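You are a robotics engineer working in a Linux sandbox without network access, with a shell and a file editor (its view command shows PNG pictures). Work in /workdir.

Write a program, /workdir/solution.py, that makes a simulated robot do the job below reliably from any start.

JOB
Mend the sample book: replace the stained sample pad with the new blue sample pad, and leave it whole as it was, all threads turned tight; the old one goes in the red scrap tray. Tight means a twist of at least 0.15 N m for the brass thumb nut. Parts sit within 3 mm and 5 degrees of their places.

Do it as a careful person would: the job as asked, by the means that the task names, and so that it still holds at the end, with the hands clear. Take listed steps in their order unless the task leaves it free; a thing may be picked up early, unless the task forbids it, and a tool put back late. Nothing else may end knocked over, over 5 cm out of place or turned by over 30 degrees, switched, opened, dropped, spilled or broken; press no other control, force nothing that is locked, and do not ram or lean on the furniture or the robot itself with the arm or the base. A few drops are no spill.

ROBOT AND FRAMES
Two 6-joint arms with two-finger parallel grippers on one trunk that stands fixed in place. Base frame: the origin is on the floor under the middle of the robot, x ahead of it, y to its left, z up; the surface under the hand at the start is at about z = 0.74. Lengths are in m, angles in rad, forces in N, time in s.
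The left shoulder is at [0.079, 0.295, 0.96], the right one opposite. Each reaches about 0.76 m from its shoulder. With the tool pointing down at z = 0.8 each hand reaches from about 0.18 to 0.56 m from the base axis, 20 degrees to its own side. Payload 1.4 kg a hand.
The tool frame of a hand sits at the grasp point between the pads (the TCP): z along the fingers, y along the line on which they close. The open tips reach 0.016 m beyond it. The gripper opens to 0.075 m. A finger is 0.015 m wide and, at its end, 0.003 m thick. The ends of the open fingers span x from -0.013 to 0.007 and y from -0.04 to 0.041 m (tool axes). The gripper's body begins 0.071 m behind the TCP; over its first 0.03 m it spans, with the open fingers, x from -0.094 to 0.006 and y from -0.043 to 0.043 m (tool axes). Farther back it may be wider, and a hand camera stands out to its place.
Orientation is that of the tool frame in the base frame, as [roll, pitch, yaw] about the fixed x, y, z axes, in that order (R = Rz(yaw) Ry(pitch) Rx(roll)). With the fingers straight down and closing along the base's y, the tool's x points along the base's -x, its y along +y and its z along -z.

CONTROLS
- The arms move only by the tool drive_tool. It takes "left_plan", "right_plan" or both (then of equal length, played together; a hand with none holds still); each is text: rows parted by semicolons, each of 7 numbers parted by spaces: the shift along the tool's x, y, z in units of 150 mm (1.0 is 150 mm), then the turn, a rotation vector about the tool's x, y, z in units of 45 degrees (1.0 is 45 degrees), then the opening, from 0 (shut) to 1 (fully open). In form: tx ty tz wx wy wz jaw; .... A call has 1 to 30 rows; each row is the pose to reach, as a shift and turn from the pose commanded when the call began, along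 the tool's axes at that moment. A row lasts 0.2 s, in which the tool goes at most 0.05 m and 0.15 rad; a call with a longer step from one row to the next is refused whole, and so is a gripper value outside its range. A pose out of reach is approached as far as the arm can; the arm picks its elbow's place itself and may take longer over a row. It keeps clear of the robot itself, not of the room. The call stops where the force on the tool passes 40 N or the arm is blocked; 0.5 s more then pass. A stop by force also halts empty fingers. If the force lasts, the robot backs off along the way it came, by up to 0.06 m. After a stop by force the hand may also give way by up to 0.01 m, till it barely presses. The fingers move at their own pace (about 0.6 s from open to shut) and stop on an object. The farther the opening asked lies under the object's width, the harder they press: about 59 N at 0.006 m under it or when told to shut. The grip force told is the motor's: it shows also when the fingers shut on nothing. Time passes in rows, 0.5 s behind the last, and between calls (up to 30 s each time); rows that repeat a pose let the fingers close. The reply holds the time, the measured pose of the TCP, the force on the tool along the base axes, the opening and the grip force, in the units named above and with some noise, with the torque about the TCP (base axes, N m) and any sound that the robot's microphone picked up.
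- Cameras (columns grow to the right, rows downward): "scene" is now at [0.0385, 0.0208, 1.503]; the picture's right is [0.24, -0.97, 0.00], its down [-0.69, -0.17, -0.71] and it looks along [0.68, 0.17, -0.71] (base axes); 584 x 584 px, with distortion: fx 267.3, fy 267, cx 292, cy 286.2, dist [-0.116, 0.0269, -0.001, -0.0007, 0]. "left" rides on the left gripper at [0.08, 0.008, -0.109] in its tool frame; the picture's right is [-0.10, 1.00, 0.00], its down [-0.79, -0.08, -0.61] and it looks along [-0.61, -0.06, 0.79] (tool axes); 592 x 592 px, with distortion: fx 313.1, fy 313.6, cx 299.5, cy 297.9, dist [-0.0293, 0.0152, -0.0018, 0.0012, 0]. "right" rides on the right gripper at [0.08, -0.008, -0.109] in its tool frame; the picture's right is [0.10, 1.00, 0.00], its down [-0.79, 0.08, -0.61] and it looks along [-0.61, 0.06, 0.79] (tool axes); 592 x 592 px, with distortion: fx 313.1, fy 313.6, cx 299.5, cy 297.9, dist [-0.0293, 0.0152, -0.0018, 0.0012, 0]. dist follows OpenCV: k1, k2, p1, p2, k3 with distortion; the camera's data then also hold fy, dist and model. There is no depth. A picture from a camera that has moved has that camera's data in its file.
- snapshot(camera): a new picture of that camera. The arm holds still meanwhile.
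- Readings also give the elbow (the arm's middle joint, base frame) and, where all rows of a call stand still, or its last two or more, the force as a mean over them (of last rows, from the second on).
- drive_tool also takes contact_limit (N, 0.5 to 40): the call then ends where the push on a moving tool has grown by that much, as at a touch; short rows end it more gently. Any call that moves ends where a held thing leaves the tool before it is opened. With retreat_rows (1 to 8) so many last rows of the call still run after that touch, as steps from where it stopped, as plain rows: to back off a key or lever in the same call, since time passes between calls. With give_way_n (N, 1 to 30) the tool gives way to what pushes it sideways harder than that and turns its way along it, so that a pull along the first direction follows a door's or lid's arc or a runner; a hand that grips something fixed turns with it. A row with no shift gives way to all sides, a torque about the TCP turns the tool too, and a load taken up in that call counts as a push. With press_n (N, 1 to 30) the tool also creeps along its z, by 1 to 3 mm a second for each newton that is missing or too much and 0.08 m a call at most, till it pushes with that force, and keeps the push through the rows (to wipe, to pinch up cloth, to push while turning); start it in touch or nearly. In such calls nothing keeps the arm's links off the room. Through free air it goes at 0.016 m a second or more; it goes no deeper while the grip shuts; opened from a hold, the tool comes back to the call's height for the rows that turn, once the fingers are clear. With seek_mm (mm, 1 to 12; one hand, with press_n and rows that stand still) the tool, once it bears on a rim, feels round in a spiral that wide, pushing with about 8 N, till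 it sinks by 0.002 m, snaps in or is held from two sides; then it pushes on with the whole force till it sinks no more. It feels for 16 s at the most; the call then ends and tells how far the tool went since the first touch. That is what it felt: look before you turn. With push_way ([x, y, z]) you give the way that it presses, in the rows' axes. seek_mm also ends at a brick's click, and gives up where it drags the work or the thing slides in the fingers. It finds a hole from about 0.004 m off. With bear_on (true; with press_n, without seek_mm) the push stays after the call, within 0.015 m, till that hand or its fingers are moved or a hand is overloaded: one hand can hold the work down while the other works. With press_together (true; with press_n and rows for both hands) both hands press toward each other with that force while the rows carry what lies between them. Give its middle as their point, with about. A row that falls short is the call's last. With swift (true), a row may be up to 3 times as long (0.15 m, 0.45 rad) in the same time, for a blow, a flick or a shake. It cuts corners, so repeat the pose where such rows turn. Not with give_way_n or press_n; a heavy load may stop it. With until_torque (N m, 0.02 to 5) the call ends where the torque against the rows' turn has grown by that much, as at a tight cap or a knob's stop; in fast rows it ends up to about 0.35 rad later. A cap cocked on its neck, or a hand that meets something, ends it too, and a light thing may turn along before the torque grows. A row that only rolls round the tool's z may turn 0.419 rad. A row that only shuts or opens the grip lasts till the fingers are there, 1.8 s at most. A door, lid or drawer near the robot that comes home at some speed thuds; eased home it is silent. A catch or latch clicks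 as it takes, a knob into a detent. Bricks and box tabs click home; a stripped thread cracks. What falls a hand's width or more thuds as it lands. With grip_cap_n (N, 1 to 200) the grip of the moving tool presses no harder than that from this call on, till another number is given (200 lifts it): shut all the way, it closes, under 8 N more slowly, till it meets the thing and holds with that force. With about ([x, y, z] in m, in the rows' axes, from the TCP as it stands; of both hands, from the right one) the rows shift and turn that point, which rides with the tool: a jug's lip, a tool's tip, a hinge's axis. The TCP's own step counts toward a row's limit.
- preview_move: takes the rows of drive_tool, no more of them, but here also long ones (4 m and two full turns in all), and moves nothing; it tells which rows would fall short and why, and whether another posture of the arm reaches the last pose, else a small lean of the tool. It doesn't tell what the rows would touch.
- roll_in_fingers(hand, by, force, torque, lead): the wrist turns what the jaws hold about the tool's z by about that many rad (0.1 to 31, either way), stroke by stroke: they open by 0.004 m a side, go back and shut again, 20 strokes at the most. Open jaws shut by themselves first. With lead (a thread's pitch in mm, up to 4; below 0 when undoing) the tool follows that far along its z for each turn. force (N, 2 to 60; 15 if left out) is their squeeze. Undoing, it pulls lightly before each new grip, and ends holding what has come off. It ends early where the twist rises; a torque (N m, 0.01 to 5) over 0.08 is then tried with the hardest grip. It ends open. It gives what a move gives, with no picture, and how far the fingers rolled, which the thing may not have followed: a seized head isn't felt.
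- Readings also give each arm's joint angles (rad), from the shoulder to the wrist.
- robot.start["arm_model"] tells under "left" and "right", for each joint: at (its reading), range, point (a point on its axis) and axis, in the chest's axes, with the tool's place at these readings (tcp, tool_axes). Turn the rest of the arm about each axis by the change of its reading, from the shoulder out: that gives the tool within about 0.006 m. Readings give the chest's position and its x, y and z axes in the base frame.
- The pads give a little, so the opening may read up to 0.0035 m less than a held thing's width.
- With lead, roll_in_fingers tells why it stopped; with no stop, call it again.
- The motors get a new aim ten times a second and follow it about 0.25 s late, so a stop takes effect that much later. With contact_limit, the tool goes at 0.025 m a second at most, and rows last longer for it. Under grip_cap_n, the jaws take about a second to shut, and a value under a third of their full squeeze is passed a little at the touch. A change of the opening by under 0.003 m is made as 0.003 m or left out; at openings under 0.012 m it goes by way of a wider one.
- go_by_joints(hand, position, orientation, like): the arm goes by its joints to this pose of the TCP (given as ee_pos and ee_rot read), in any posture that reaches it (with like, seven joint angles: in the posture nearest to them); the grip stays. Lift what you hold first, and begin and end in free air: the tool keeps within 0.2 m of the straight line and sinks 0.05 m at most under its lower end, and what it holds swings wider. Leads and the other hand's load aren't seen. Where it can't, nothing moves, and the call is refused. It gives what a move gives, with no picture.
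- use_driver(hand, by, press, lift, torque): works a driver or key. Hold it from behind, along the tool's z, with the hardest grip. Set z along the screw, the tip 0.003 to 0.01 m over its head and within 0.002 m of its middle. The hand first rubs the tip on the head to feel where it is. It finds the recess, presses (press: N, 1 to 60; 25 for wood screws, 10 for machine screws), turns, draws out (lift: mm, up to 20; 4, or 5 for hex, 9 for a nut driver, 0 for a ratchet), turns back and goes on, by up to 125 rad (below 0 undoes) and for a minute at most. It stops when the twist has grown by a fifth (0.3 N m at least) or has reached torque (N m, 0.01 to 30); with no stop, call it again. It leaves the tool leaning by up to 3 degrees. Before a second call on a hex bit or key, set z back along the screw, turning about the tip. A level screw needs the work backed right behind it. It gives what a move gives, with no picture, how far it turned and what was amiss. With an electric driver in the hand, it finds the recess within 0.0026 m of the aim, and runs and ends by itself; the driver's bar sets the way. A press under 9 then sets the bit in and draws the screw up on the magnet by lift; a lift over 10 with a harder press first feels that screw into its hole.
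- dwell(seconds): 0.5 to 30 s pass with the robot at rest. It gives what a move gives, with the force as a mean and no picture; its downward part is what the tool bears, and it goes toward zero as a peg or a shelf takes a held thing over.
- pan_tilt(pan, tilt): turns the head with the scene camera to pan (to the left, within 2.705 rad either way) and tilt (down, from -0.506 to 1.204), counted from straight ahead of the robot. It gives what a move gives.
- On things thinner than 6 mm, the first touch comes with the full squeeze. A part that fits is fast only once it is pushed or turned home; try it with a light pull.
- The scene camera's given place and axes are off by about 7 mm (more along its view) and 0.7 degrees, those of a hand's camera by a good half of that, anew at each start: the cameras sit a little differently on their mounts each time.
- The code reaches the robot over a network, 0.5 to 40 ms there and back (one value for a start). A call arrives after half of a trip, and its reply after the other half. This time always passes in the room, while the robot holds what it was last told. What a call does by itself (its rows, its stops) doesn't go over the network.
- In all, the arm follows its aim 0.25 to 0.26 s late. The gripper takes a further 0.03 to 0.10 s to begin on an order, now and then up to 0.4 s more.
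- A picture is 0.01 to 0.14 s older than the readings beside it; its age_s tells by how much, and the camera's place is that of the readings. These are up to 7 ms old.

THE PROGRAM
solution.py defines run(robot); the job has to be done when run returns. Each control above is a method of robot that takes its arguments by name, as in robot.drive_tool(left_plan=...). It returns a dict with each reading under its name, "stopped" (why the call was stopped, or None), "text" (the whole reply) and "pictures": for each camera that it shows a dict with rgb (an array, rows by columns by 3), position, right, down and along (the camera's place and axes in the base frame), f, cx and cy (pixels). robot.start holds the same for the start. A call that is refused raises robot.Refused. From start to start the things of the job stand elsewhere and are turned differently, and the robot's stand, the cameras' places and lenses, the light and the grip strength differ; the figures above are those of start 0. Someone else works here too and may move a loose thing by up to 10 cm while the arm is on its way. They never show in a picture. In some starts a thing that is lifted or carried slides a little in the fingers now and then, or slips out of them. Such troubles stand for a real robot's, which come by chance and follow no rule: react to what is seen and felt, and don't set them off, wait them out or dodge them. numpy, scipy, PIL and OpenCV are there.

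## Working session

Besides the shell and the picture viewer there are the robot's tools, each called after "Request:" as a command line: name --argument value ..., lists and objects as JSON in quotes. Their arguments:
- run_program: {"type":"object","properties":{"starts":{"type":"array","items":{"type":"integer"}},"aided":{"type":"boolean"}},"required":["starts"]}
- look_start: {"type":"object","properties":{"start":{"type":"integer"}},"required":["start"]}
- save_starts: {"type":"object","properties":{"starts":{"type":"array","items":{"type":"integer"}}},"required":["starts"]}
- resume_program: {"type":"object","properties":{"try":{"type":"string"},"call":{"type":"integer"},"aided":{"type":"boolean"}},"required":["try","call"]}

Start 0 reads:
time: 0.0
left_ee_pos: [0.3317, 0.2145, 0.9856]
left_ee_rot: [-3.134, 0.002, 3.142]
left_contact_force: [-0.8, -0.4, 0.8]
left_ft_torque: [-0.03, 0.01, 0.02]
left_opening: 0.075
left_grip_force: 0.1
left_joint angles: [0.26, 0.206, 0.0, 1.576, 1.356, 1.564, 0.262]
left_elbow: [0.1311, 0.2811, 1.2178]
right_ee_pos: [0.2676, -0.053, 0.9564]
right_ee_rot: [3.133, 0.0, 3.142]
right_contact_force: [-0.3, -0.5, 0.5]
right_ft_torque: [-0.02, -0.03, -0.01]
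right_opening: 0.075
right_grip_force: 0.1
right_joint angles: [0.773, 0.305, 0.0, 1.566, 1.264, 1.564, 0.771]
right_elbow: [0.1308, -0.2311, 1.2121]
chest position: [-0.0001, -0.0001, 0.9601]
chest axes: [[1.0, -0.0004, 0.0], [0.0004, 1.0, 0.0], [0.0, 0.0, 1.0]]
head pan, tilt: [0.243, 0.789]
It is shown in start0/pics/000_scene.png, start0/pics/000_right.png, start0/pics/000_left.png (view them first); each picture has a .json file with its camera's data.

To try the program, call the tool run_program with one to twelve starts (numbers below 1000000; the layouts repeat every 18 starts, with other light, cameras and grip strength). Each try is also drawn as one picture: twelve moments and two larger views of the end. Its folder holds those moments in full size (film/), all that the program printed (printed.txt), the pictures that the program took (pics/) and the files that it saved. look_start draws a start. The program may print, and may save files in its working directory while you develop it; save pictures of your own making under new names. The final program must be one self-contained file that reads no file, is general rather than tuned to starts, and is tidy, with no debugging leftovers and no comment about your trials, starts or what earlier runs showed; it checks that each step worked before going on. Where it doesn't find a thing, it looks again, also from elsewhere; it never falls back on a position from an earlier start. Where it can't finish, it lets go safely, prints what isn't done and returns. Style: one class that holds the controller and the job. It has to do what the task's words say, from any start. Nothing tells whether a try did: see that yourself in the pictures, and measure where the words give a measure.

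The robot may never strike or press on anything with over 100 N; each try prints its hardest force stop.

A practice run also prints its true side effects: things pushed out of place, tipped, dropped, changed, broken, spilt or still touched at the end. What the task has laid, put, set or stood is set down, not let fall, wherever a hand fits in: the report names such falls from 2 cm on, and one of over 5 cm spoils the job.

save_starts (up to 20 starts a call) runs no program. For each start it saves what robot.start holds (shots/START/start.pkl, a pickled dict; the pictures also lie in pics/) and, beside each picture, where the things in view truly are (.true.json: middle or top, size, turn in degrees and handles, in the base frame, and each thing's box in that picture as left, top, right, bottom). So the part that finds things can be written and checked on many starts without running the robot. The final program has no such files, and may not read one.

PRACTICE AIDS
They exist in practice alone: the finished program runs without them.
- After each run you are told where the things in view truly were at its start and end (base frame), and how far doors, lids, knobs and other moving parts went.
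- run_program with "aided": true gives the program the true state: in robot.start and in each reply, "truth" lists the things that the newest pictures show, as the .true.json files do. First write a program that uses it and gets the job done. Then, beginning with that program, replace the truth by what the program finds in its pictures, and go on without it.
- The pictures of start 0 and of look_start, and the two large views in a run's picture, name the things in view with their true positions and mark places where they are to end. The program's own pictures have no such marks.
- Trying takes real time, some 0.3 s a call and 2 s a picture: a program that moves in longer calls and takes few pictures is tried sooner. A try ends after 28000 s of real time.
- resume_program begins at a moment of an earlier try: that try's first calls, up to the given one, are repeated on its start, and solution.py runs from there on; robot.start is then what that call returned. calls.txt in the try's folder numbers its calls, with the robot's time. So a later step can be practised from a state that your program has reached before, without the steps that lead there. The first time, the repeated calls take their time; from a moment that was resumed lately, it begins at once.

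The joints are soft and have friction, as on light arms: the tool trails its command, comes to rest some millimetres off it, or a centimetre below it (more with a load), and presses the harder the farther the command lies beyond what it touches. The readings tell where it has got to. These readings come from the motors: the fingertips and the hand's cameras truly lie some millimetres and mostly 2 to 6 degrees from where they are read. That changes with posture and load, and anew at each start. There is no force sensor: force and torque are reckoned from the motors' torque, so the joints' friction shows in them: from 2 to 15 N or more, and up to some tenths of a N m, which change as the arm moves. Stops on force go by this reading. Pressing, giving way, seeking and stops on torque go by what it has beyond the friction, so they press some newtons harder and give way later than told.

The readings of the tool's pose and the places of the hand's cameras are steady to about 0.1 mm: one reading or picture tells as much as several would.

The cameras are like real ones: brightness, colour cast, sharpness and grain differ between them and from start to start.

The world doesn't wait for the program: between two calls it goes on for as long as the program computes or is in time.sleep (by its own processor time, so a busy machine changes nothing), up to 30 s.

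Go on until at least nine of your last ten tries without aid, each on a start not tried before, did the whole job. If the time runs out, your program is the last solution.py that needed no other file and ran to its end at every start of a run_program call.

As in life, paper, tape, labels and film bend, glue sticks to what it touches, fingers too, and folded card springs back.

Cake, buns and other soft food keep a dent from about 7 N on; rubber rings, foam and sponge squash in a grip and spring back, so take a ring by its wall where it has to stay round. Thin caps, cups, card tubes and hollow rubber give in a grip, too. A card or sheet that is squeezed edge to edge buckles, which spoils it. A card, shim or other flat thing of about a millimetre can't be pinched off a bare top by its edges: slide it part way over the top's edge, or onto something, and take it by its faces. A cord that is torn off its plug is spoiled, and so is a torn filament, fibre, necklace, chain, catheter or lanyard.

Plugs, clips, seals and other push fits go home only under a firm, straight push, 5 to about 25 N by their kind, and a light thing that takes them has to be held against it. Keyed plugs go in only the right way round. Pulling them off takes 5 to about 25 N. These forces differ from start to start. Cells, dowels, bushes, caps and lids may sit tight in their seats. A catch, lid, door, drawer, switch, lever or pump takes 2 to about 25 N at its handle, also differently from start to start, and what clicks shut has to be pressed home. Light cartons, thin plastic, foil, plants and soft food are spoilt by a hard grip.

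```bash
cd /workdir; ls -laR . | head -50; cat start0/pics/*.json; nproc; python3 -V
```

```text
.:
total 16
drwxr-xr-x  4 agent agent 4096 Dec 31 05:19 .
drwxr-xr-x 22 root  root  4096 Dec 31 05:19 ..
drwxr-xr-x  2 agent agent 4096 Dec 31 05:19 pics
drwxr-xr-x  3 agent agent 4096 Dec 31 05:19 start0

./pics:
total 8
drwxr-xr-x 2 agent agent 4096 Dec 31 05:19 .
drwxr-xr-x 4 agent agent 4096 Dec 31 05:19 ..

./start0:
total 12
drwxr-xr-x 3 agent agent 4096 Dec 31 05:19 .
drwxr-xr-x 4 agent agent 4096 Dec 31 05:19 ..
drwxr-xr-x 2 agent agent 4096 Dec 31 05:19 pics

./start0/pics:
total 1368
drwxr-xr-x 2 agent agent   4096 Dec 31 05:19 .
drwxr-xr-x 3 agent agent   4096 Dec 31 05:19 ..
-rw-r--r-- 1 agent agent    277 Jan  1  1970 000_left.json
-rw-r--r-- 1 agent agent 467665 Jan  1  1970 000_left.png
-rw-r--r-- 1 agent agent    277 Jan  1  1970 000_right.json
-rw-r--r-- 1 agent agent 380444 Jan  1  1970 000_right.png
-rw-r--r-- 1 agent agent    272 Jan  1  1970 000_scene.json
-rw-r--r-- 1 agent agent 524482 Jan  1  1970 000_scene.png
{"position": [0.2511, 0.2221, 1.0947], "right": [0.0959, 0.9954, -0.0083], "down": [0.7858, -0.0706, 0.6144], "along": [0.611, -0.0655, -0.789], "f": 313.1, "cx": 299.5, "cy": 297.9, "fy": 313.6, "dist": [-0.0293, 0.0152, -0.0018, 0.0012, 0], "model": "radial", "age_s": 0.028}{"position": [0.1874, -0.0622, 1.0658], "right": [-0.0996, 0.995, 0.0084], "down": [0.7868, 0.0736, 0.6128], "along": [0.6091, 0.0676, -0.7902], "f": 313.1, "cx": 299.5, "cy": 297.9, "fy": 313.6, "dist": [-0.0293, 0.0152, -0.0018, 0.0012, 0], "model": "radial", "age_s": 0.033}{"position": [0.0385, 0.0208, 1.503], "right": [0.2391, -0.971, 0.0], "down": [-0.6884, -0.1695, -0.7052], "along": [0.6848, 0.1686, -0.709], "f": 267.3, "cx": 292.0, "cy": 286.2, "fy": 267.0, "dist":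 [-0.116, 0.0269, -0.001, -0.0007, 0], "model": "radial", "age_s": 0.05}2
Python 3.13.15
```

View /workdir/start0/pics/000_scene.png

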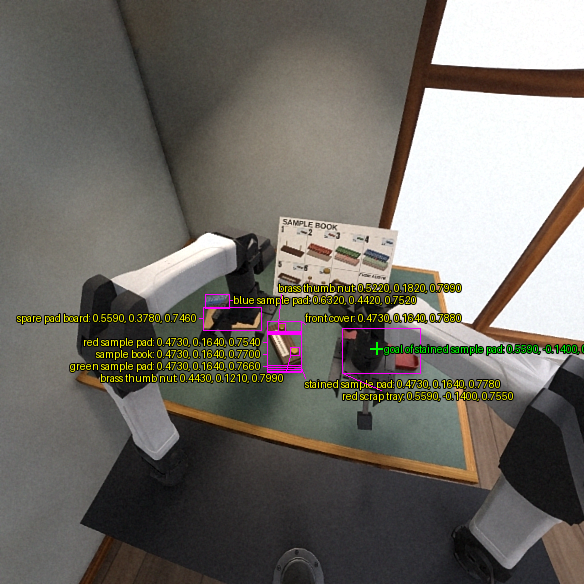

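View /workdir/start0/pics/000_right.png

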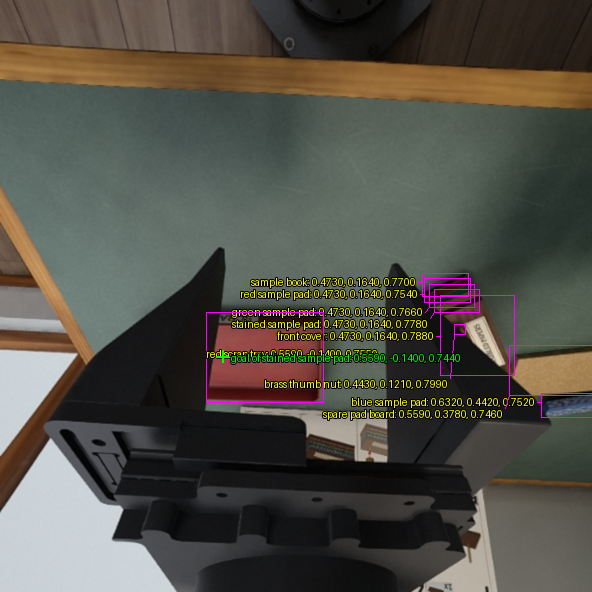

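View /workdir/start0/pics/000_left.png

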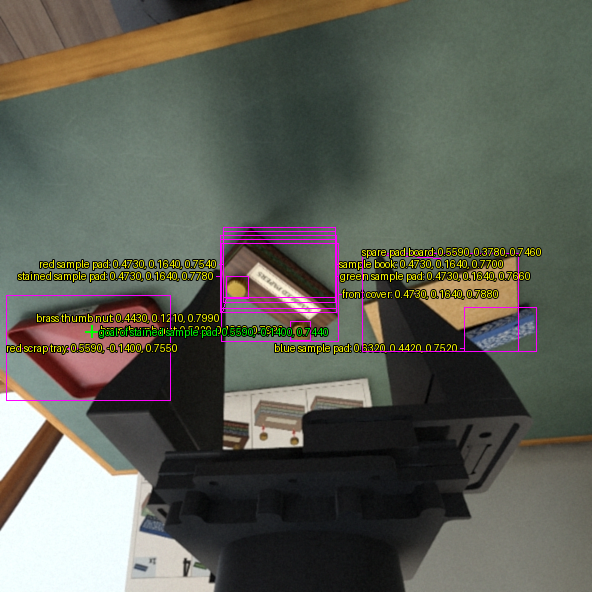

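Request:
save_starts --starts '[0,1,2,3,4,5,6,7,8,9,10,11,12,13,14,15,16,17]'

```text
shots/0: start.pkl, pics/000_scene.true.json, pics/000_right.true.json, pics/000_left.true.json
shots/1: start.pkl, pics/000_scene.true.json, pics/000_right.true.json, pics/000_left.true.json
shots/2: start.pkl, pics/000_scene.true.json, pics/000_right.true.json, pics/000_left.true.json
shots/3: start.pkl, pics/000_scene.true.json, pics/000_right.true.json, pics/000_left.true.json
shots/4: start.pkl, pics/000_scene.true.json, pics/000_right.true.json, pics/000_left.true.json
shots/5: start.pkl, pics/000_scene.true.json, pics/000_right.true.json, pics/000_left.true.json
shots/6: start.pkl, pics/000_scene.true.json, pics/000_right.true.json, pics/000_left.true.json
shots/7: start.pkl, pics/000_scene.true.json, pics/000_right.true.json, pics/000_left.true.json
shots/8: start.pkl, pics/000_scene.true.json, pics/000_right.true.json, pics/000_left.true.json
shots/9: start.pkl, pics/000_scene.true.json, pics/000_right.true.json, pics/000_left.true.json
shots/10: start.pkl, pics/000_scene.true.json, pics/000_right.true.json, pics/000_left.true.json
shots/11: start.pkl, pics/000_scene.true.json, pics/000_right.true.json, pics/000_left.true.json
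shots/12: start.pkl, pics/000_scene.true.json, pics/000_right.true.json, pics/000_left.true.json
shots/13: start.pkl, pics/000_scene.true.json, pics/000_right.true.json, pics/000_left.true.json
shots/14: start.pkl, pics/000_scene.true.json, pics/000_right.true.json, pics/000_left.true.json
shots/15: start.pkl, pics/000_scene.true.json, pics/000_right.true.json, pics/000_left.true.json
shots/16: start.pkl, pics/000_scene.true.json, pics/000_right.true.json, pics/000_left.true.json
shots/17: start.pkl, pics/000_scene.true.json, pics/000_right.true.json, pics/000_left.true.json
```

```bash
cd /workdir; ls shots/0 shots/0/pics; cat shots/0/pics/000_scene.true.json; echo; python3 -c "
import pickle
d=pickle.load(open('shots/0/start.pkl','rb'))
for k,v in d.items():
    if k=='pictures':
        for c,p in v.items(): print(c,{a:(b if a!='rgb' else b.shape) for a,b in p.items()})
    else: print(k,':',v)
"; pip list 2>/dev/null
```

```text
shots/0:
pics
start.pkl

shots/0/pics:
000_left.json
000_left.png
000_left.true.json
000_right.json
000_right.png
000_right.true.json
000_scene.json
000_scene.png
000_scene.true.json
{"time_s": 0.0, "things": [{"name": "sample book", "centre": [0.473, 0.164, 0.77], "size": [0.15, 0.058, 0.06], "yaw": -143.0, "tilt": 0, "foot_top_z": [0.74, 0.8], "box": [267, 334, 301, 372]}, {"name": "red sample pad", "centre": [0.473, 0.164, 0.754], "size": [0.148, 0.056, 0.012], "yaw": -143.0, "tilt": 0, "foot_top_z": [0.748, 0.76], "box": [267, 333, 301, 371]}, {"name": "green sample pad", "centre": [0.473, 0.164, 0.766], "size": [0.148, 0.056, 0.012], "yaw": -143.0, "tilt": 0, "foot_top_z": [0.76, 0.772], "box": [267, 332, 301, 369]}, {"name": "blue sample pad", "centre": [0.632, 0.442, 0.752], "size": [0.148, 0.056, 0.012], "yaw": 113.0, "tilt": 13, "foot_top_z":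 [0.74, 0.764], "box": [205, 294, 229, 308]}, {"name": "front cover", "centre": [0.473, 0.164, 0.788], "size": [0.15, 0.058, 0.008], "yaw": -143.0, "tilt": 0, "foot_top_z": [0.784, 0.792], "box": [267, 321, 301, 365]}, {"name": "brass thumb nut", "centre": [0.522, 0.182, 0.799], "size": [0.025, 0.025, 0.014], "yaw": -143.0, "tilt": 0, "foot_top_z": [0.792, 0.806], "box": [278, 323, 285, 331]}, {"name": "brass thumb nut", "centre": [0.443, 0.121, 0.799], "size": [0.025, 0.025, 0.014], "yaw": -143.0, "tilt": 0, "foot_top_z": [0.792, 0.806], "box": [290, 347, 299, 355]}, {"name": "stained sample pad", "centre": [0.473, 0.164, 0.778], "size": [0.148, 0.056, 0.012], "yaw": -143.0, "tilt": 0, "foot_top_z": [0.772, 0.784], "box": [267, 331, 301, 367]}, {"name": "scrap tray", "top": [0.559, -0.14, 0.744], "size": [0.234, 0.164], "yaw": -87.0}, {"name": "red scrap tray", "centre": [0.559, -0.14, 0.755], "size": [0.24, 0.17, 0.03], "yaw": -87.0, "tilt": 0, "foot_top_z": [0.74, 0.77], "box": [342, 328, 420, 373]}, {"name": "spare pad board", "centre": [0.559, 0.378, 0.746], "size": [0.2, 0.1, 0.012], "yaw": -76.0, "tilt": 0, "foot_top_z": [0.74, 0.752], "box": [203, 307, 261, 330]}]}
stopped : None
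text : time: 0.0
left_ee_pos: [0.3317, 0.2145, 0.9856]
left_ee_rot: [-3.134, 0.002, 3.142]
left_contact_force: [-0.8, -0.4, 0.8]
left_ft_torque: [-0.03, 0.01, 0.02]
left_opening: 0.075
left_grip_force: 0.1
left_joint angles: [0.26, 0.206, 0.0, 1.576, 1.356, 1.564, 0.262]
left_elbow: [0.1311, 0.2811, 1.2178]
right_ee_pos: [0.2676, -0.053, 0.9564]
right_ee_rot: [3.133, 0.0, 3.142]
right_contact_force: [-0.3, -0.5, 0.5]
right_ft_torque: [-0.02, -0.03, -0.01]
right_opening: 0.075
right_grip_force: 0.1
right_joint angles: [0.773, 0.305, 0.0, 1.566, 1.264, 1.564, 0.771]
right_elbow: [0.1308, -0.2311, 1.2121]
chest position: [-0.0001, -0.0001, 0.9601]
chest axes: [[1.0, -0.0004, 0.0], [0.0004, 1.0, 0.0], [0.0, 0.0, 1.0]]
head pan, tilt: [0.243, 0.789]
time : 0.0
left_ee_pos : [0.3317, 0.2145, 0.9856]
left_ee_rot : [-3.134, 0.002, 3.142]
left_contact_force : [-0.8, -0.4, 0.8]
left_ft_torque : [-0.03, 0.01, 0.02]
left_opening : 0.075
left_grip_force : 0.1
left_joint angles : [0.26, 0.206, 0.0, 1.576, 1.356, 1.564, 0.262]
left_elbow : [0.1311, 0.2811, 1.2178]
right_ee_pos : [0.2676, -0.053, 0.9564]
right_ee_rot : [3.133, 0.0, 3.142]
right_contact_force : [-0.3, -0.5, 0.5]
right_ft_torque : [-0.02, -0.03, -0.01]
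right_opening : 0.075
right_grip_force : 0.1
right_joint angles : [0.773, 0.305, 0.0, 1.566, 1.264, 1.564, 0.771]
right_elbow : [0.1308, -0.2311, 1.2121]
chest position : [-0.0001, -0.0001, 0.9601]
chest axes : [[1.0, -0.0004, 0.0], [0.0004, 1.0, 0.0], [0.0, 0.0, 1.0]]
head pan, tilt : [0.243, 0.789]
scene {'position': array([0.0385, 0.0208, 1.503 ]), 'right': array([ 0.2391, -0.971 ,  0.    ]), 'down': array([-0.6884, -0.1695, -0.7052]), 'along': array([ 0.6848,  0.1686, -0.709 ]), 'f': 267.3, 'cx': 292.0, 'cy': 286.2, 'fy': 267.0, 'dist': array([-0.116 ,  0.0269, -0.001 , -0.0007,  0.    ]), 'model': 'radial', 'age_s': 0.05, 'rgb': (584, 584, 3)}
right {'position': array([ 0.1874, -0.0622,  1.0658]), 'right': array([-0.0996,  0.995 ,  0.0084]), 'down': array([0.7868, 0.0736, 0.6128]), 'along': array([ 0.6091,  0.0676, -0.7902]), 'f': 313.1, 'cx': 299.5, 'cy': 297.9, 'fy': 313.6, 'dist': array([-0.0293,  0.0152, -0.0018,  0.0012,  0.    ]), 'model': 'radial', 'age_s': 0.033, 'rgb': (592, 592, 3)}
left {'position': array([0.2511, 0.2221, 1.0947]), 'right': array([ 0.0959,  0.9954, -0.0083]), 'down': array([ 0.7858, -0.0706,  0.6144]), 'along': array([ 0.611 , -0.0655, -0.789 ]), 'f': 313.1, 'cx': 299.5, 'cy': 297.9, 'fy': 313.6, 'dist': array([-0.0293,  0.0152, -0.0018,  0.0012,  0.    ]), 'model': 'radial', 'age_s': 0.028, 'rgb': (592, 592, 3)}
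arm_model : {'left': {'at': [0.26075, 0.20508, 0.00017, 1.57673, 1.35612, 1.56416, 0.26162], 'range': [[-2.58309, 3.01942], [-1.53589, 2.05949], [0.0, 0.0], [0.03491, 3.05433], [-1.53589, 1.53589], [0.03491, 3.10669], [-2.05949, 2.05949]], 'point': [[0.06, 0.3, -0.0409], [0.0793, 0.2948, 0.0], [0.0793, 0.2948, 0.0], [0.1313, 0.281, 0.2585], [0.3749, 0.216, 0.2658], [0.4133, 0.2057, 0.192], [0.3752, 0.2156, 0.1565]], 'axis': [[0.0, 0.0, -1.0], [0.2578, 0.9662, 0.0], [0.0, 0.0, 0.0], [0.2578, 0.9662, 0.0], [0.2578, 0.9662, 0.0], [0.9662, -0.2578, 0.0037], [-0.0019, 0.0074, 1.0]], 'slides': [False, False, False, False, False, False, False], 'tcp': [0.3315, 0.2146, 0.0254], 'tool_axes': [[-1.0, -0.0008, -0.0019], [-0.0008, 1.0, -0.0074], [0.0019, -0.0074, -1.0]]}, 'right': {'at': [0.77336, 0.30508, 0.0, 1.56608, 1.26414, 1.56382, 0.77213], 'range': [[-2.58309, 3.01942], [-1.53589, 2.05949], [0.0, 0.0], [0.03491, 3.05433], [-1.53589, 1.53589], [0.03491, 3.10669], [-2.05949, 2.05949]], 'point': [[0.06, -0.3, -0.0409], [0.0743, -0.286, 0.0], [0.0743, -0.286, 0.0], [0.1311, -0.2306, 0.2518], [0.3112, -0.0547, 0.2366], [0.3398, -0.0268, 0.1629], [0.3116, -0.0541, 0.1273]], 'axis': [[0.0, 0.0, 1.0], [-0.6985, 0.7156, 0.0], [0.0, 0.0, 0.0], [-0.6985, 0.7156, 0.0], [-0.6985, 0.7156, 0.0], [-0.7156, -0.6985, -0.0063], [-0.0004, 0.0094, -1.0]], 'slides': [False, False, False, False, False, False, False], 'tcp': [0.2675, -0.0529, -0.0037], 'tool_axes': [[-1.0, -0.0013, 0.0004], [-0.0013, 1.0, 0.0094], [-0.0004, 0.0094, -1.0]]}}
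```

```bash
cd /workdir; python3 -c "
import json,pickle
for s in range(18):
    seen={}
    for c in ['scene','left','right']:
        for t in json.load(open(f'shots/{s}/pics/000_{c}.true.json'))['things']:
            seen[(t['name'],tuple(t.get('centre',t.get('top'))))]=t
    d=pickle.load(open(f'shots/{s}/start.pkl','rb'))
    print('==',s,d['left_ee_pos'],d['right_ee_pos'],d['chest position'],d['head pan, tilt'],d['pictures']['scene']['position'])
    for k,t in seen.items():
        if k[0]!='scrap tray':print('   ',k,t['size'],t['yaw'],t.get('tilt'))
"; python3 -c "
from PIL import Image
W=Image.new('RGB',(584*3,584*2))
for i in range(6): W.paste(Image.open(f'/workdir/shots/{i}/pics/000_scene.png'),(584*(i%3),584*(i//3)))
W.save('/tmp/a.png')
Image.open('/workdir/shots/0/pics/000_scene.png').crop((190,200,430,400)).resize((1440,1200),Image.BICUBIC).save('/tmp/b.png')
"
```

```text
== 0 [0.3317, 0.2145, 0.9856] [0.2676, -0.053, 0.9564] [-0.0001, -0.0001, 0.9601] [0.243, 0.789] [0.0385 0.0208 1.503 ]
    ('sample book', (0.473, 0.164, 0.77)) [0.15, 0.058, 0.06] -143.0 0
    ('red sample pad', (0.473, 0.164, 0.754)) [0.148, 0.056, 0.012] -143.0 0
    ('green sample pad', (0.473, 0.164, 0.766)) [0.148, 0.056, 0.012] -143.0 0
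    ('blue sample pad', (0.632, 0.442, 0.752)) [0.148, 0.056, 0.012] 113.0 13
    ('front cover', (0.473, 0.164, 0.788)) [0.15, 0.058, 0.008] -143.0 0
    ('brass thumb nut', (0.522, 0.182, 0.799)) [0.025, 0.025, 0.014] -143.0 0
    ('brass thumb nut', (0.443, 0.121, 0.799)) [0.025, 0.025, 0.014] -143.0 0
    ('stained sample pad', (0.473, 0.164, 0.778)) [0.148, 0.056, 0.012] -143.0 0
    ('red scrap tray', (0.559, -0.14, 0.755)) [0.24, 0.17, 0.03] -87.0 0
    ('spare pad board', (0.559, 0.378, 0.746)) [0.2, 0.1, 0.012] -76.0 0
== 1 [0.3618, 0.236, 0.956] [0.3201, -0.092, 0.956] [0.0, 0.0001, 0.96] [0.119, 0.967] [0.0298 0.0091 1.4883]
    ('sample book', (0.544, 0.118, 0.77)) [0.15, 0.058, 0.06] -137.0 0
    ('red sample pad', (0.544, 0.118, 0.754)) [0.148, 0.056, 0.012] -137.0 0
    ('green sample pad', (0.544, 0.118, 0.766)) [0.148, 0.056, 0.012] -137.0 0
    ('blue sample pad', (0.603, 0.295, 0.758)) [0.148, 0.056, 0.012] -55.0 0
    ('front cover', (0.544, 0.118, 0.788)) [0.15, 0.058, 0.008] -137.0 0
    ('brass thumb nut', (0.591, 0.14, 0.799)) [0.025, 0.025, 0.014] -137.0 0
    ('brass thumb nut', (0.518, 0.072, 0.799)) [0.025, 0.025, 0.014] -137.0 0
    ('stained sample pad', (0.544, 0.118, 0.778)) [0.148, 0.056, 0.012] -137.0 0
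    ('red scrap tray', (0.565, -0.107, 0.755)) [0.24, 0.17, 0.03] -81.0 0
    ('spare pad board', (0.596, 0.343, 0.746)) [0.2, 0.1, 0.012] -107.0 0
== 2 [0.3048, 0.1369, 0.9769] [0.2629, -0.0702, 1.0146] [0.0001, -0.0, 0.9599] [0.014, 0.974] [2.9800e-02 1.1000e-03 1.4879e+00]
    ('sample book', (0.514, 0.093, 0.77)) [0.15, 0.058, 0.06] -127.0 0
    ('red sample pad', (0.514, 0.093, 0.754)) [0.148, 0.056, 0.012] -127.0 0
    ('green sample pad', (0.514, 0.093, 0.766)) [0.148, 0.056, 0.012] -127.0 0
    ('blue sample pad', (0.592, 0.324, 0.758)) [0.148, 0.056, 0.012] -169.0 0
    ('front cover', (0.514, 0.093, 0.788)) [0.15, 0.058, 0.008] -127.0 0
    ('brass thumb nut', (0.557, 0.123, 0.799)) [0.025, 0.025, 0.014] -127.0 0
    ('brass thumb nut', (0.497, 0.044, 0.799)) [0.025, 0.025, 0.014] -127.0 0
    ('stained sample pad', (0.514, 0.093, 0.778)) [0.148, 0.056, 0.012] -127.0 0
    ('red scrap tray', (0.534, -0.151, 0.755)) [0.24, 0.17, 0.03] -77.0 0
== 3 [0.2967, 0.1532, 1.0027] [0.2583, -0.083, 0.9884] [-0.0, -0.0, 0.96] [-0.127, 0.969] [ 0.0296 -0.0097  1.4882]
    ('sample book', (0.516, 0.134, 0.77)) [0.15, 0.058, 0.06] -104.0 0
    ('red sample pad', (0.516, 0.134, 0.754)) [0.148, 0.056, 0.012] -104.0 0
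    ('green sample pad', (0.516, 0.134, 0.766)) [0.148, 0.056, 0.012] -104.0 0
    ('blue sample pad', (0.638, 0.456, 0.758)) [0.148, 0.056, 0.012] 1.0 0
    ('front cover', (0.516, 0.134, 0.788)) [0.15, 0.058, 0.008] -104.0 0
    ('brass thumb nut', (0.544, 0.178, 0.799)) [0.025, 0.025, 0.014] -104.0 0
    ('brass thumb nut', (0.519, 0.081, 0.799)) [0.025, 0.025, 0.014] -104.0 0
    ('stained sample pad', (0.516, 0.134, 0.778)) [0.148, 0.056, 0.012] -104.0 0
    ('red scrap tray', (0.583, -0.134, 0.755)) [0.24, 0.17, 0.03] -115.0 0
== 4 [0.3413, 0.2759, 0.9973] [0.2699, -0.037, 0.997] [0.0, -0.0001, 0.9597] [-0.007, 0.956] [ 3.1000e-02 -5.0000e-04  1.4892e+00]
    ('sample book', (0.552, 0.236, 0.77)) [0.15, 0.058, 0.06] -146.0 0
    ('red sample pad', (0.552, 0.236, 0.754)) [0.148, 0.056, 0.012] -146.0 0
    ('green sample pad', (0.552, 0.236, 0.766)) [0.148, 0.056, 0.012] -146.0 0
    ('blue sample pad', (0.672, 0.597, 0.758)) [0.148, 0.056, 0.012] 151.0 0
    ('front cover', (0.552, 0.236, 0.788)) [0.15, 0.058, 0.008] -146.0 0
    ('brass thumb nut', (0.602, 0.251, 0.799)) [0.025, 0.025, 0.014] -146.0 0
    ('brass thumb nut', (0.52, 0.195, 0.799)) [0.025, 0.025, 0.014] -146.0 0
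    ('stained sample pad', (0.552, 0.236, 0.778)) [0.148, 0.056, 0.012] -146.0 0
    ('red scrap tray', (0.631, 0.004, 0.755)) [0.24, 0.17, 0.03] -81.0 0
== 5 [0.2926, 0.2649, 1.0076] [0.2682, -0.042, 0.9555] [0.0001, 0.0001, 0.9599] [0.202, 1.023] [0.025  0.0145 1.4842]
    ('sample book', (0.467, 0.199, 0.77)) [0.15, 0.058, 0.06] -52.0 0
    ('red sample pad', (0.467, 0.199, 0.754)) [0.148, 0.056, 0.012] -52.0 0
    ('green sample pad', (0.467, 0.199, 0.766)) [0.148, 0.056, 0.012] -52.0 0
    ('blue sample pad', (0.554, 0.514, 0.758)) [0.148, 0.056, 0.012] -130.0 0
    ('front cover', (0.467, 0.199, 0.788)) [0.15, 0.058, 0.008] -52.0 0
    ('brass thumb nut', (0.449, 0.248, 0.799)) [0.025, 0.025, 0.014] -52.0 0
    ('brass thumb nut', (0.511, 0.17, 0.799)) [0.025, 0.025, 0.014] -52.0 0
    ('stained sample pad', (0.467, 0.199, 0.778)) [0.148, 0.056, 0.012] -52.0 0
    ('red scrap tray', (0.485, -0.065, 0.755)) [0.24, 0.17, 0.03] -105.0 0
    ('spare pad board', (0.534, 0.45, 0.746)) [0.2, 0.1, 0.012] -82.0 0
== 6 [0.3209, 0.2215, 0.9553] [0.2703, -0.0483, 0.9559] [-0.0001, -0.0001, 0.9599] [0.209, 0.888] [0.0335 0.0169 1.4945]
    ('sample book', (0.528, 0.142, 0.77)) [0.15, 0.058, 0.06] -105.0 0
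    ('red sample pad', (0.528, 0.142, 0.754)) [0.148, 0.056, 0.012] -105.0 0
    ('green sample pad', (0.528, 0.142, 0.766)) [0.148, 0.056, 0.012] -105.0 0
    ('blue sample pad', (0.644, 0.435, 0.758)) [0.148, 0.056, 0.012] -6.0 0
    ('front cover', (0.528, 0.142, 0.788)) [0.15, 0.058, 0.008] -105.0 0
    ('brass thumb nut', (0.557, 0.186, 0.799)) [0.025, 0.025, 0.014] -105.0 0
    ('brass thumb nut', (0.53, 0.089, 0.799)) [0.025, 0.025, 0.014] -105.0 0
    ('stained sample pad', (0.528, 0.142, 0.778)) [0.148, 0.056, 0.012] -105.0 0
    ('spare pad board', (0.597, 0.353, 0.746)) [0.2, 0.1, 0.012] -105.0 0
    ('red scrap tray', (0.638, -0.092, 0.755)) [0.24, 0.17, 0.03] -93.0 0
== 7 [0.2853, 0.1732, 1.021] [0.3165, -0.1056, 0.9562] [-0.0001, -0.0001, 0.96] [0.075, 0.998] [0.028  0.0056 1.486 ]
    ('sample book', (0.495, 0.141, 0.77)) [0.15, 0.058, 0.06] -82.0 0
    ('red sample pad', (0.495, 0.141, 0.754)) [0.148, 0.056, 0.012] -82.0 0
    ('green sample pad', (0.495, 0.141, 0.766)) [0.148, 0.056, 0.012] -82.0 0
    ('blue sample pad', (0.545, 0.324, 0.758)) [0.148, 0.056, 0.012] 98.0 0
    ('front cover', (0.495, 0.141, 0.788)) [0.15, 0.058, 0.008] -82.0 0
    ('brass thumb nut', (0.504, 0.193, 0.799)) [0.025, 0.025, 0.014] -82.0 0
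    ('brass thumb nut', (0.518, 0.094, 0.799)) [0.025, 0.025, 0.014] -82.0 0
    ('stained sample pad', (0.495, 0.141, 0.778)) [0.148, 0.056, 0.012] -82.0 0
    ('red scrap tray', (0.534, -0.18, 0.755)) [0.24, 0.17, 0.03] -115.0 0
    ('spare pad board', (0.53, 0.372, 0.746)) [0.2, 0.1, 0.012] -76.0 0
== 8 [0.2942, 0.1612, 1.0066] [0.3124, -0.1157, 0.9561] [-0.0001, 0.0001, 0.9602] [-0.122, 0.967] [ 0.0297 -0.0094  1.4883]
    ('sample book', (0.512, 0.101, 0.77)) [0.15, 0.058, 0.06] -96.0 0
    ('red sample pad', (0.512, 0.101, 0.754)) [0.148, 0.056, 0.012] -96.0 0
    ('green sample pad', (0.512, 0.101, 0.766)) [0.148, 0.056, 0.012] -96.0 0
    ('blue sample pad', (0.657, 0.252, 0.758)) [0.148, 0.056, 0.012] -91.0 0
    ('front cover', (0.512, 0.101, 0.788)) [0.15, 0.058, 0.008] -96.0 0
    ('brass thumb nut', (0.533, 0.149, 0.799)) [0.025, 0.025, 0.014] -96.0 0
    ('brass thumb nut', (0.522, 0.05, 0.799)) [0.025, 0.025, 0.014] -96.0 0
    ('stained sample pad', (0.512, 0.101, 0.778)) [0.148, 0.056, 0.012] -96.0 0
    ('red scrap tray', (0.591, -0.194, 0.755)) [0.24, 0.17, 0.03] -62.0 0
    ('spare pad board', (0.642, 0.236, 0.746)) [0.2, 0.1, 0.012] -90.0 0
== 9 [0.3582, 0.1698, 0.9557] [0.3229, -0.0915, 0.9558] [-0.0001, -0.0002, 0.9599] [-0.063, 0.998] [ 0.0281 -0.0046  1.4861]
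    ('sample book', (0.557, 0.114, 0.77)) [0.15, 0.058, 0.06] -125.0 0
    ('red sample pad', (0.557, 0.114, 0.754)) [0.148, 0.056, 0.012] -125.0 0
    ('green sample pad', (0.557, 0.114, 0.766)) [0.148, 0.056, 0.012] -125.0 0
    ('blue sample pad', (0.494, 0.287, 0.758)) [0.148, 0.056, 0.012] -83.0 0
    ('front cover', (0.557, 0.114, 0.788)) [0.15, 0.058, 0.008] -125.0 0
    ('brass thumb nut', (0.599, 0.145, 0.799)) [0.025, 0.025, 0.014] -125.0 0
    ('brass thumb nut', (0.542, 0.063, 0.799)) [0.025, 0.025, 0.014] -125.0 0
    ('stained sample pad', (0.557, 0.114, 0.778)) [0.148, 0.056, 0.012] -125.0 0
    ('red scrap tray', (0.499, -0.152, 0.755)) [0.24, 0.17, 0.03] -117.0 0
    ('spare pad board', (0.484, 0.386, 0.746)) [0.2, 0.1, 0.012] -90.0 0
== 10 [0.3246, 0.2242, 0.9557] [0.2696, -0.0374, 0.9563] [-0.0001, -0.0, 0.96] [0.007, 1.018] [2.6900e-02 5.0000e-04 1.4846e+00]
    ('sample book', (0.421, 0.186, 0.77)) [0.15, 0.058, 0.06] -100.0 0
    ('red sample pad', (0.421, 0.186, 0.754)) [0.148, 0.056, 0.012] -100.0 0
    ('green sample pad', (0.421, 0.186, 0.766)) [0.148, 0.056, 0.012] -100.0 0
    ('blue sample pad', (0.588, 0.508, 0.758)) [0.148, 0.056, 0.012] -109.0 0
    ('front cover', (0.421, 0.186, 0.788)) [0.15, 0.058, 0.008] -100.0 0
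    ('brass thumb nut', (0.446, 0.232, 0.799)) [0.025, 0.025, 0.014] -100.0 0
    ('brass thumb nut', (0.428, 0.134, 0.799)) [0.025, 0.025, 0.014] -100.0 0
    ('stained sample pad', (0.421, 0.186, 0.778)) [0.148, 0.056, 0.012] -100.0 0
    ('red scrap tray', (0.481, -0.068, 0.755)) [0.24, 0.17, 0.03] -100.0 0
    ('spare pad board', (0.569, 0.51, 0.746)) [0.2, 0.1, 0.012] -92.0 0
== 11 [0.3689, 0.2947, 0.9561] [0.2716, -0.0368, 0.9555] [-0.0001, 0.0, 0.9601] [0.234, 0.995] [0.0265 0.0173 1.4864]
    ('sample book', (0.524, 0.238, 0.77)) [0.15, 0.058, 0.06] -43.0 0
    ('red sample pad', (0.524, 0.238, 0.754)) [0.148, 0.056, 0.012] -43.0 0
    ('green sample pad', (0.524, 0.238, 0.766)) [0.148, 0.056, 0.012] -43.0 0
    ('blue sample pad', (0.523, 0.393, 0.758)) [0.148, 0.056, 0.012] -29.0 0
    ('front cover', (0.524, 0.238, 0.788)) [0.15, 0.058, 0.008] -43.0 0
    ('brass thumb nut', (0.498, 0.284, 0.799)) [0.025, 0.025, 0.014] -43.0 0
    ('brass thumb nut', (0.571, 0.216, 0.799)) [0.025, 0.025, 0.014] -43.0 0
    ('stained sample pad', (0.524, 0.238, 0.778)) [0.148, 0.056, 0.012] -43.0 0
    ('spare pad board', (0.512, 0.429, 0.746)) [0.2, 0.1, 0.012] -89.0 0
    ('red scrap tray', (0.484, -0.058, 0.755)) [0.24, 0.17, 0.03] -84.0 0
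    ('sample book leaflet', (0.778, 0.201, 0.873)) [0.42, 0.193, 0.265] -76.0 0
== 12 [0.3202, 0.2309, 0.9952] [0.2671, -0.0579, 0.9559] [0.0001, 0.0, 0.96] [0.014, 0.96] [3.080e-02 1.000e-03 1.489e+00]
    ('sample book', (0.505, 0.163, 0.77)) [0.15, 0.058, 0.06] -74.0 0
    ('red sample pad', (0.505, 0.163, 0.754)) [0.148, 0.056, 0.012] -74.0 0
    ('green sample pad', (0.505, 0.163, 0.766)) [0.148, 0.056, 0.012] -74.0 0
    ('blue sample pad', (0.599, 0.358, 0.758)) [0.148, 0.056, 0.012] -93.0 0
    ('front cover', (0.505, 0.163, 0.788)) [0.15, 0.058, 0.008] -74.0 0
    ('brass thumb nut', (0.506, 0.216, 0.799)) [0.025, 0.025, 0.014] -74.0 0
    ('brass thumb nut', (0.535, 0.12, 0.799)) [0.025, 0.025, 0.014] -74.0 0
    ('stained sample pad', (0.505, 0.163, 0.778)) [0.148, 0.056, 0.012] -74.0 0
    ('red scrap tray', (0.556, -0.128, 0.755)) [0.24, 0.17, 0.03] -93.0 0
    ('spare pad board', (0.547, 0.38, 0.746)) [0.2, 0.1, 0.012] -82.0 0
== 13 [0.287, 0.17, 1.0206] [0.3231, -0.0855, 0.9557] [-0.0001, -0.0001, 0.9601] [0.024, 0.969] [0.0302 0.0019 1.4883]
    ('sample book', (0.522, 0.1, 0.77)) [0.15, 0.058, 0.06] -124.0 0
    ('red sample pad', (0.522, 0.1, 0.754)) [0.148, 0.056, 0.012] -124.0 0
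    ('green sample pad', (0.522, 0.1, 0.766)) [0.148, 0.056, 0.012] -124.0 0
    ('blue sample pad', (0.645, 0.417, 0.758)) [0.148, 0.056, 0.012] -173.0 9
    ('front cover', (0.522, 0.1, 0.788)) [0.15, 0.058, 0.008] -124.0 0
    ('brass thumb nut', (0.563, 0.132, 0.799)) [0.025, 0.025, 0.014] -124.0 0
    ('brass thumb nut', (0.507, 0.049, 0.799)) [0.025, 0.025, 0.014] -124.0 0
    ('stained sample pad', (0.522, 0.1, 0.778)) [0.148, 0.056, 0.012] -124.0 0
    ('red scrap tray', (0.609, -0.151, 0.755)) [0.24, 0.17, 0.03] -65.0 0
== 14 [0.3042, 0.139, 1.0052] [0.3172, -0.1039, 0.9561] [-0.0, 0.0001, 0.9598] [0.047, 0.949] [0.0314 0.0037 1.4898]
    ('sample book', (0.533, 0.109, 0.77)) [0.15, 0.058, 0.06] -67.0 0
    ('red sample pad', (0.533, 0.109, 0.754)) [0.148, 0.056, 0.012] -67.0 0
    ('green sample pad', (0.533, 0.109, 0.766)) [0.148, 0.056, 0.012] -67.0 0
    ('blue sample pad', (0.639, 0.277, 0.758)) [0.148, 0.056, 0.012] -135.0 0
    ('front cover', (0.533, 0.109, 0.788)) [0.15, 0.058, 0.008] -67.0 0
    ('brass thumb nut', (0.528, 0.161, 0.799)) [0.025, 0.025, 0.014] -67.0 0
    ('brass thumb nut', (0.567, 0.069, 0.799)) [0.025, 0.025, 0.014] -67.0 0
    ('stained sample pad', (0.533, 0.109, 0.778)) [0.148, 0.056, 0.012] -67.0 0
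    ('red scrap tray', (0.602, -0.127, 0.755)) [0.24, 0.17, 0.03] -84.0 0
== 15 [0.3392, 0.1962, 0.9558] [0.3249, -0.0778, 0.956] [0.0, -0.0001, 0.96] [0.136, 1.014] [0.0264 0.0099 1.4849]
    ('sample book', (0.47, 0.135, 0.77)) [0.15, 0.058, 0.06] -36.0 0
    ('red sample pad', (0.47, 0.135, 0.754)) [0.148, 0.056, 0.012] -36.0 0
    ('green sample pad', (0.47, 0.135, 0.766)) [0.148, 0.056, 0.012] -36.0 0
    ('blue sample pad', (0.561, 0.314, 0.758)) [0.148, 0.056, 0.012] 143.0 0
    ('front cover', (0.47, 0.135, 0.788)) [0.15, 0.058, 0.008] -36.0 0
    ('brass thumb nut', (0.44, 0.178, 0.799)) [0.025, 0.025, 0.014] -36.0 0
    ('brass thumb nut', (0.52, 0.118, 0.799)) [0.025, 0.025, 0.014] -36.0 0
    ('stained sample pad', (0.47, 0.135, 0.778)) [0.148, 0.056, 0.012] -36.0 0
    ('red scrap tray', (0.506, -0.126, 0.755)) [0.24, 0.17, 0.03] -64.0 0
    ('spare pad board', (0.542, 0.362, 0.746)) [0.2, 0.1, 0.012] -67.0 0
== 16 [0.2936, 0.1623, 1.011] [0.2606, -0.0866, 1.0078] [-0.0, -0.0002, 0.9598] [-0.016, 0.953] [ 3.1200e-02 -1.2000e-03  1.4895e+00]
    ('sample book', (0.511, 0.114, 0.77)) [0.15, 0.058, 0.06] -79.0 0
    ('red sample pad', (0.511, 0.114, 0.754)) [0.148, 0.056, 0.012] -79.0 0
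    ('green sample pad', (0.511, 0.114, 0.766)) [0.148, 0.056, 0.012] -79.0 0
    ('blue sample pad', (0.67, 0.317, 0.758)) [0.148, 0.056, 0.012] 41.0 0
    ('front cover', (0.511, 0.114, 0.788)) [0.15, 0.058, 0.008] -79.0 0
    ('brass thumb nut', (0.517, 0.166, 0.799)) [0.025, 0.025, 0.014] -79.0 0
    ('brass thumb nut', (0.536, 0.068, 0.799)) [0.025, 0.025, 0.014] -79.0 0
    ('stained sample pad', (0.511, 0.114, 0.778)) [0.148, 0.056, 0.012] -79.0 0
    ('red scrap tray', (0.612, -0.145, 0.755)) [0.24, 0.17, 0.03] -72.0 0
== 17 [0.348, 0.2589, 0.9875] [0.2679, -0.0563, 0.9558] [-0.0001, -0.0, 0.96] [0.122, 1.037] [0.025  0.0087 1.4833]
    ('sample book', (0.452, 0.178, 0.77)) [0.15, 0.058, 0.06] -92.0 0
    ('red sample pad', (0.452, 0.178, 0.754)) [0.148, 0.056, 0.012] -92.0 0
    ('green sample pad', (0.452, 0.178, 0.766)) [0.148, 0.056, 0.012] -92.0 0
    ('blue sample pad', (0.502, 0.372, 0.758)) [0.148, 0.056, 0.012] 69.0 0
    ('front cover', (0.452, 0.178, 0.788)) [0.15, 0.058, 0.008] -92.0 0
    ('brass thumb nut', (0.469, 0.227, 0.799)) [0.025, 0.025, 0.014] -92.0 0
    ('brass thumb nut', (0.466, 0.127, 0.799)) [0.025, 0.025, 0.014] -92.0 0
    ('stained sample pad', (0.452, 0.178, 0.778)) [0.148, 0.056, 0.012] -92.0 0
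    ('spare pad board', (0.482, 0.385, 0.746)) [0.2, 0.1, 0.012] -110.0 0
    ('red scrap tray', (0.499, -0.16, 0.755)) [0.24, 0.17, 0.03] -68.0 0
```

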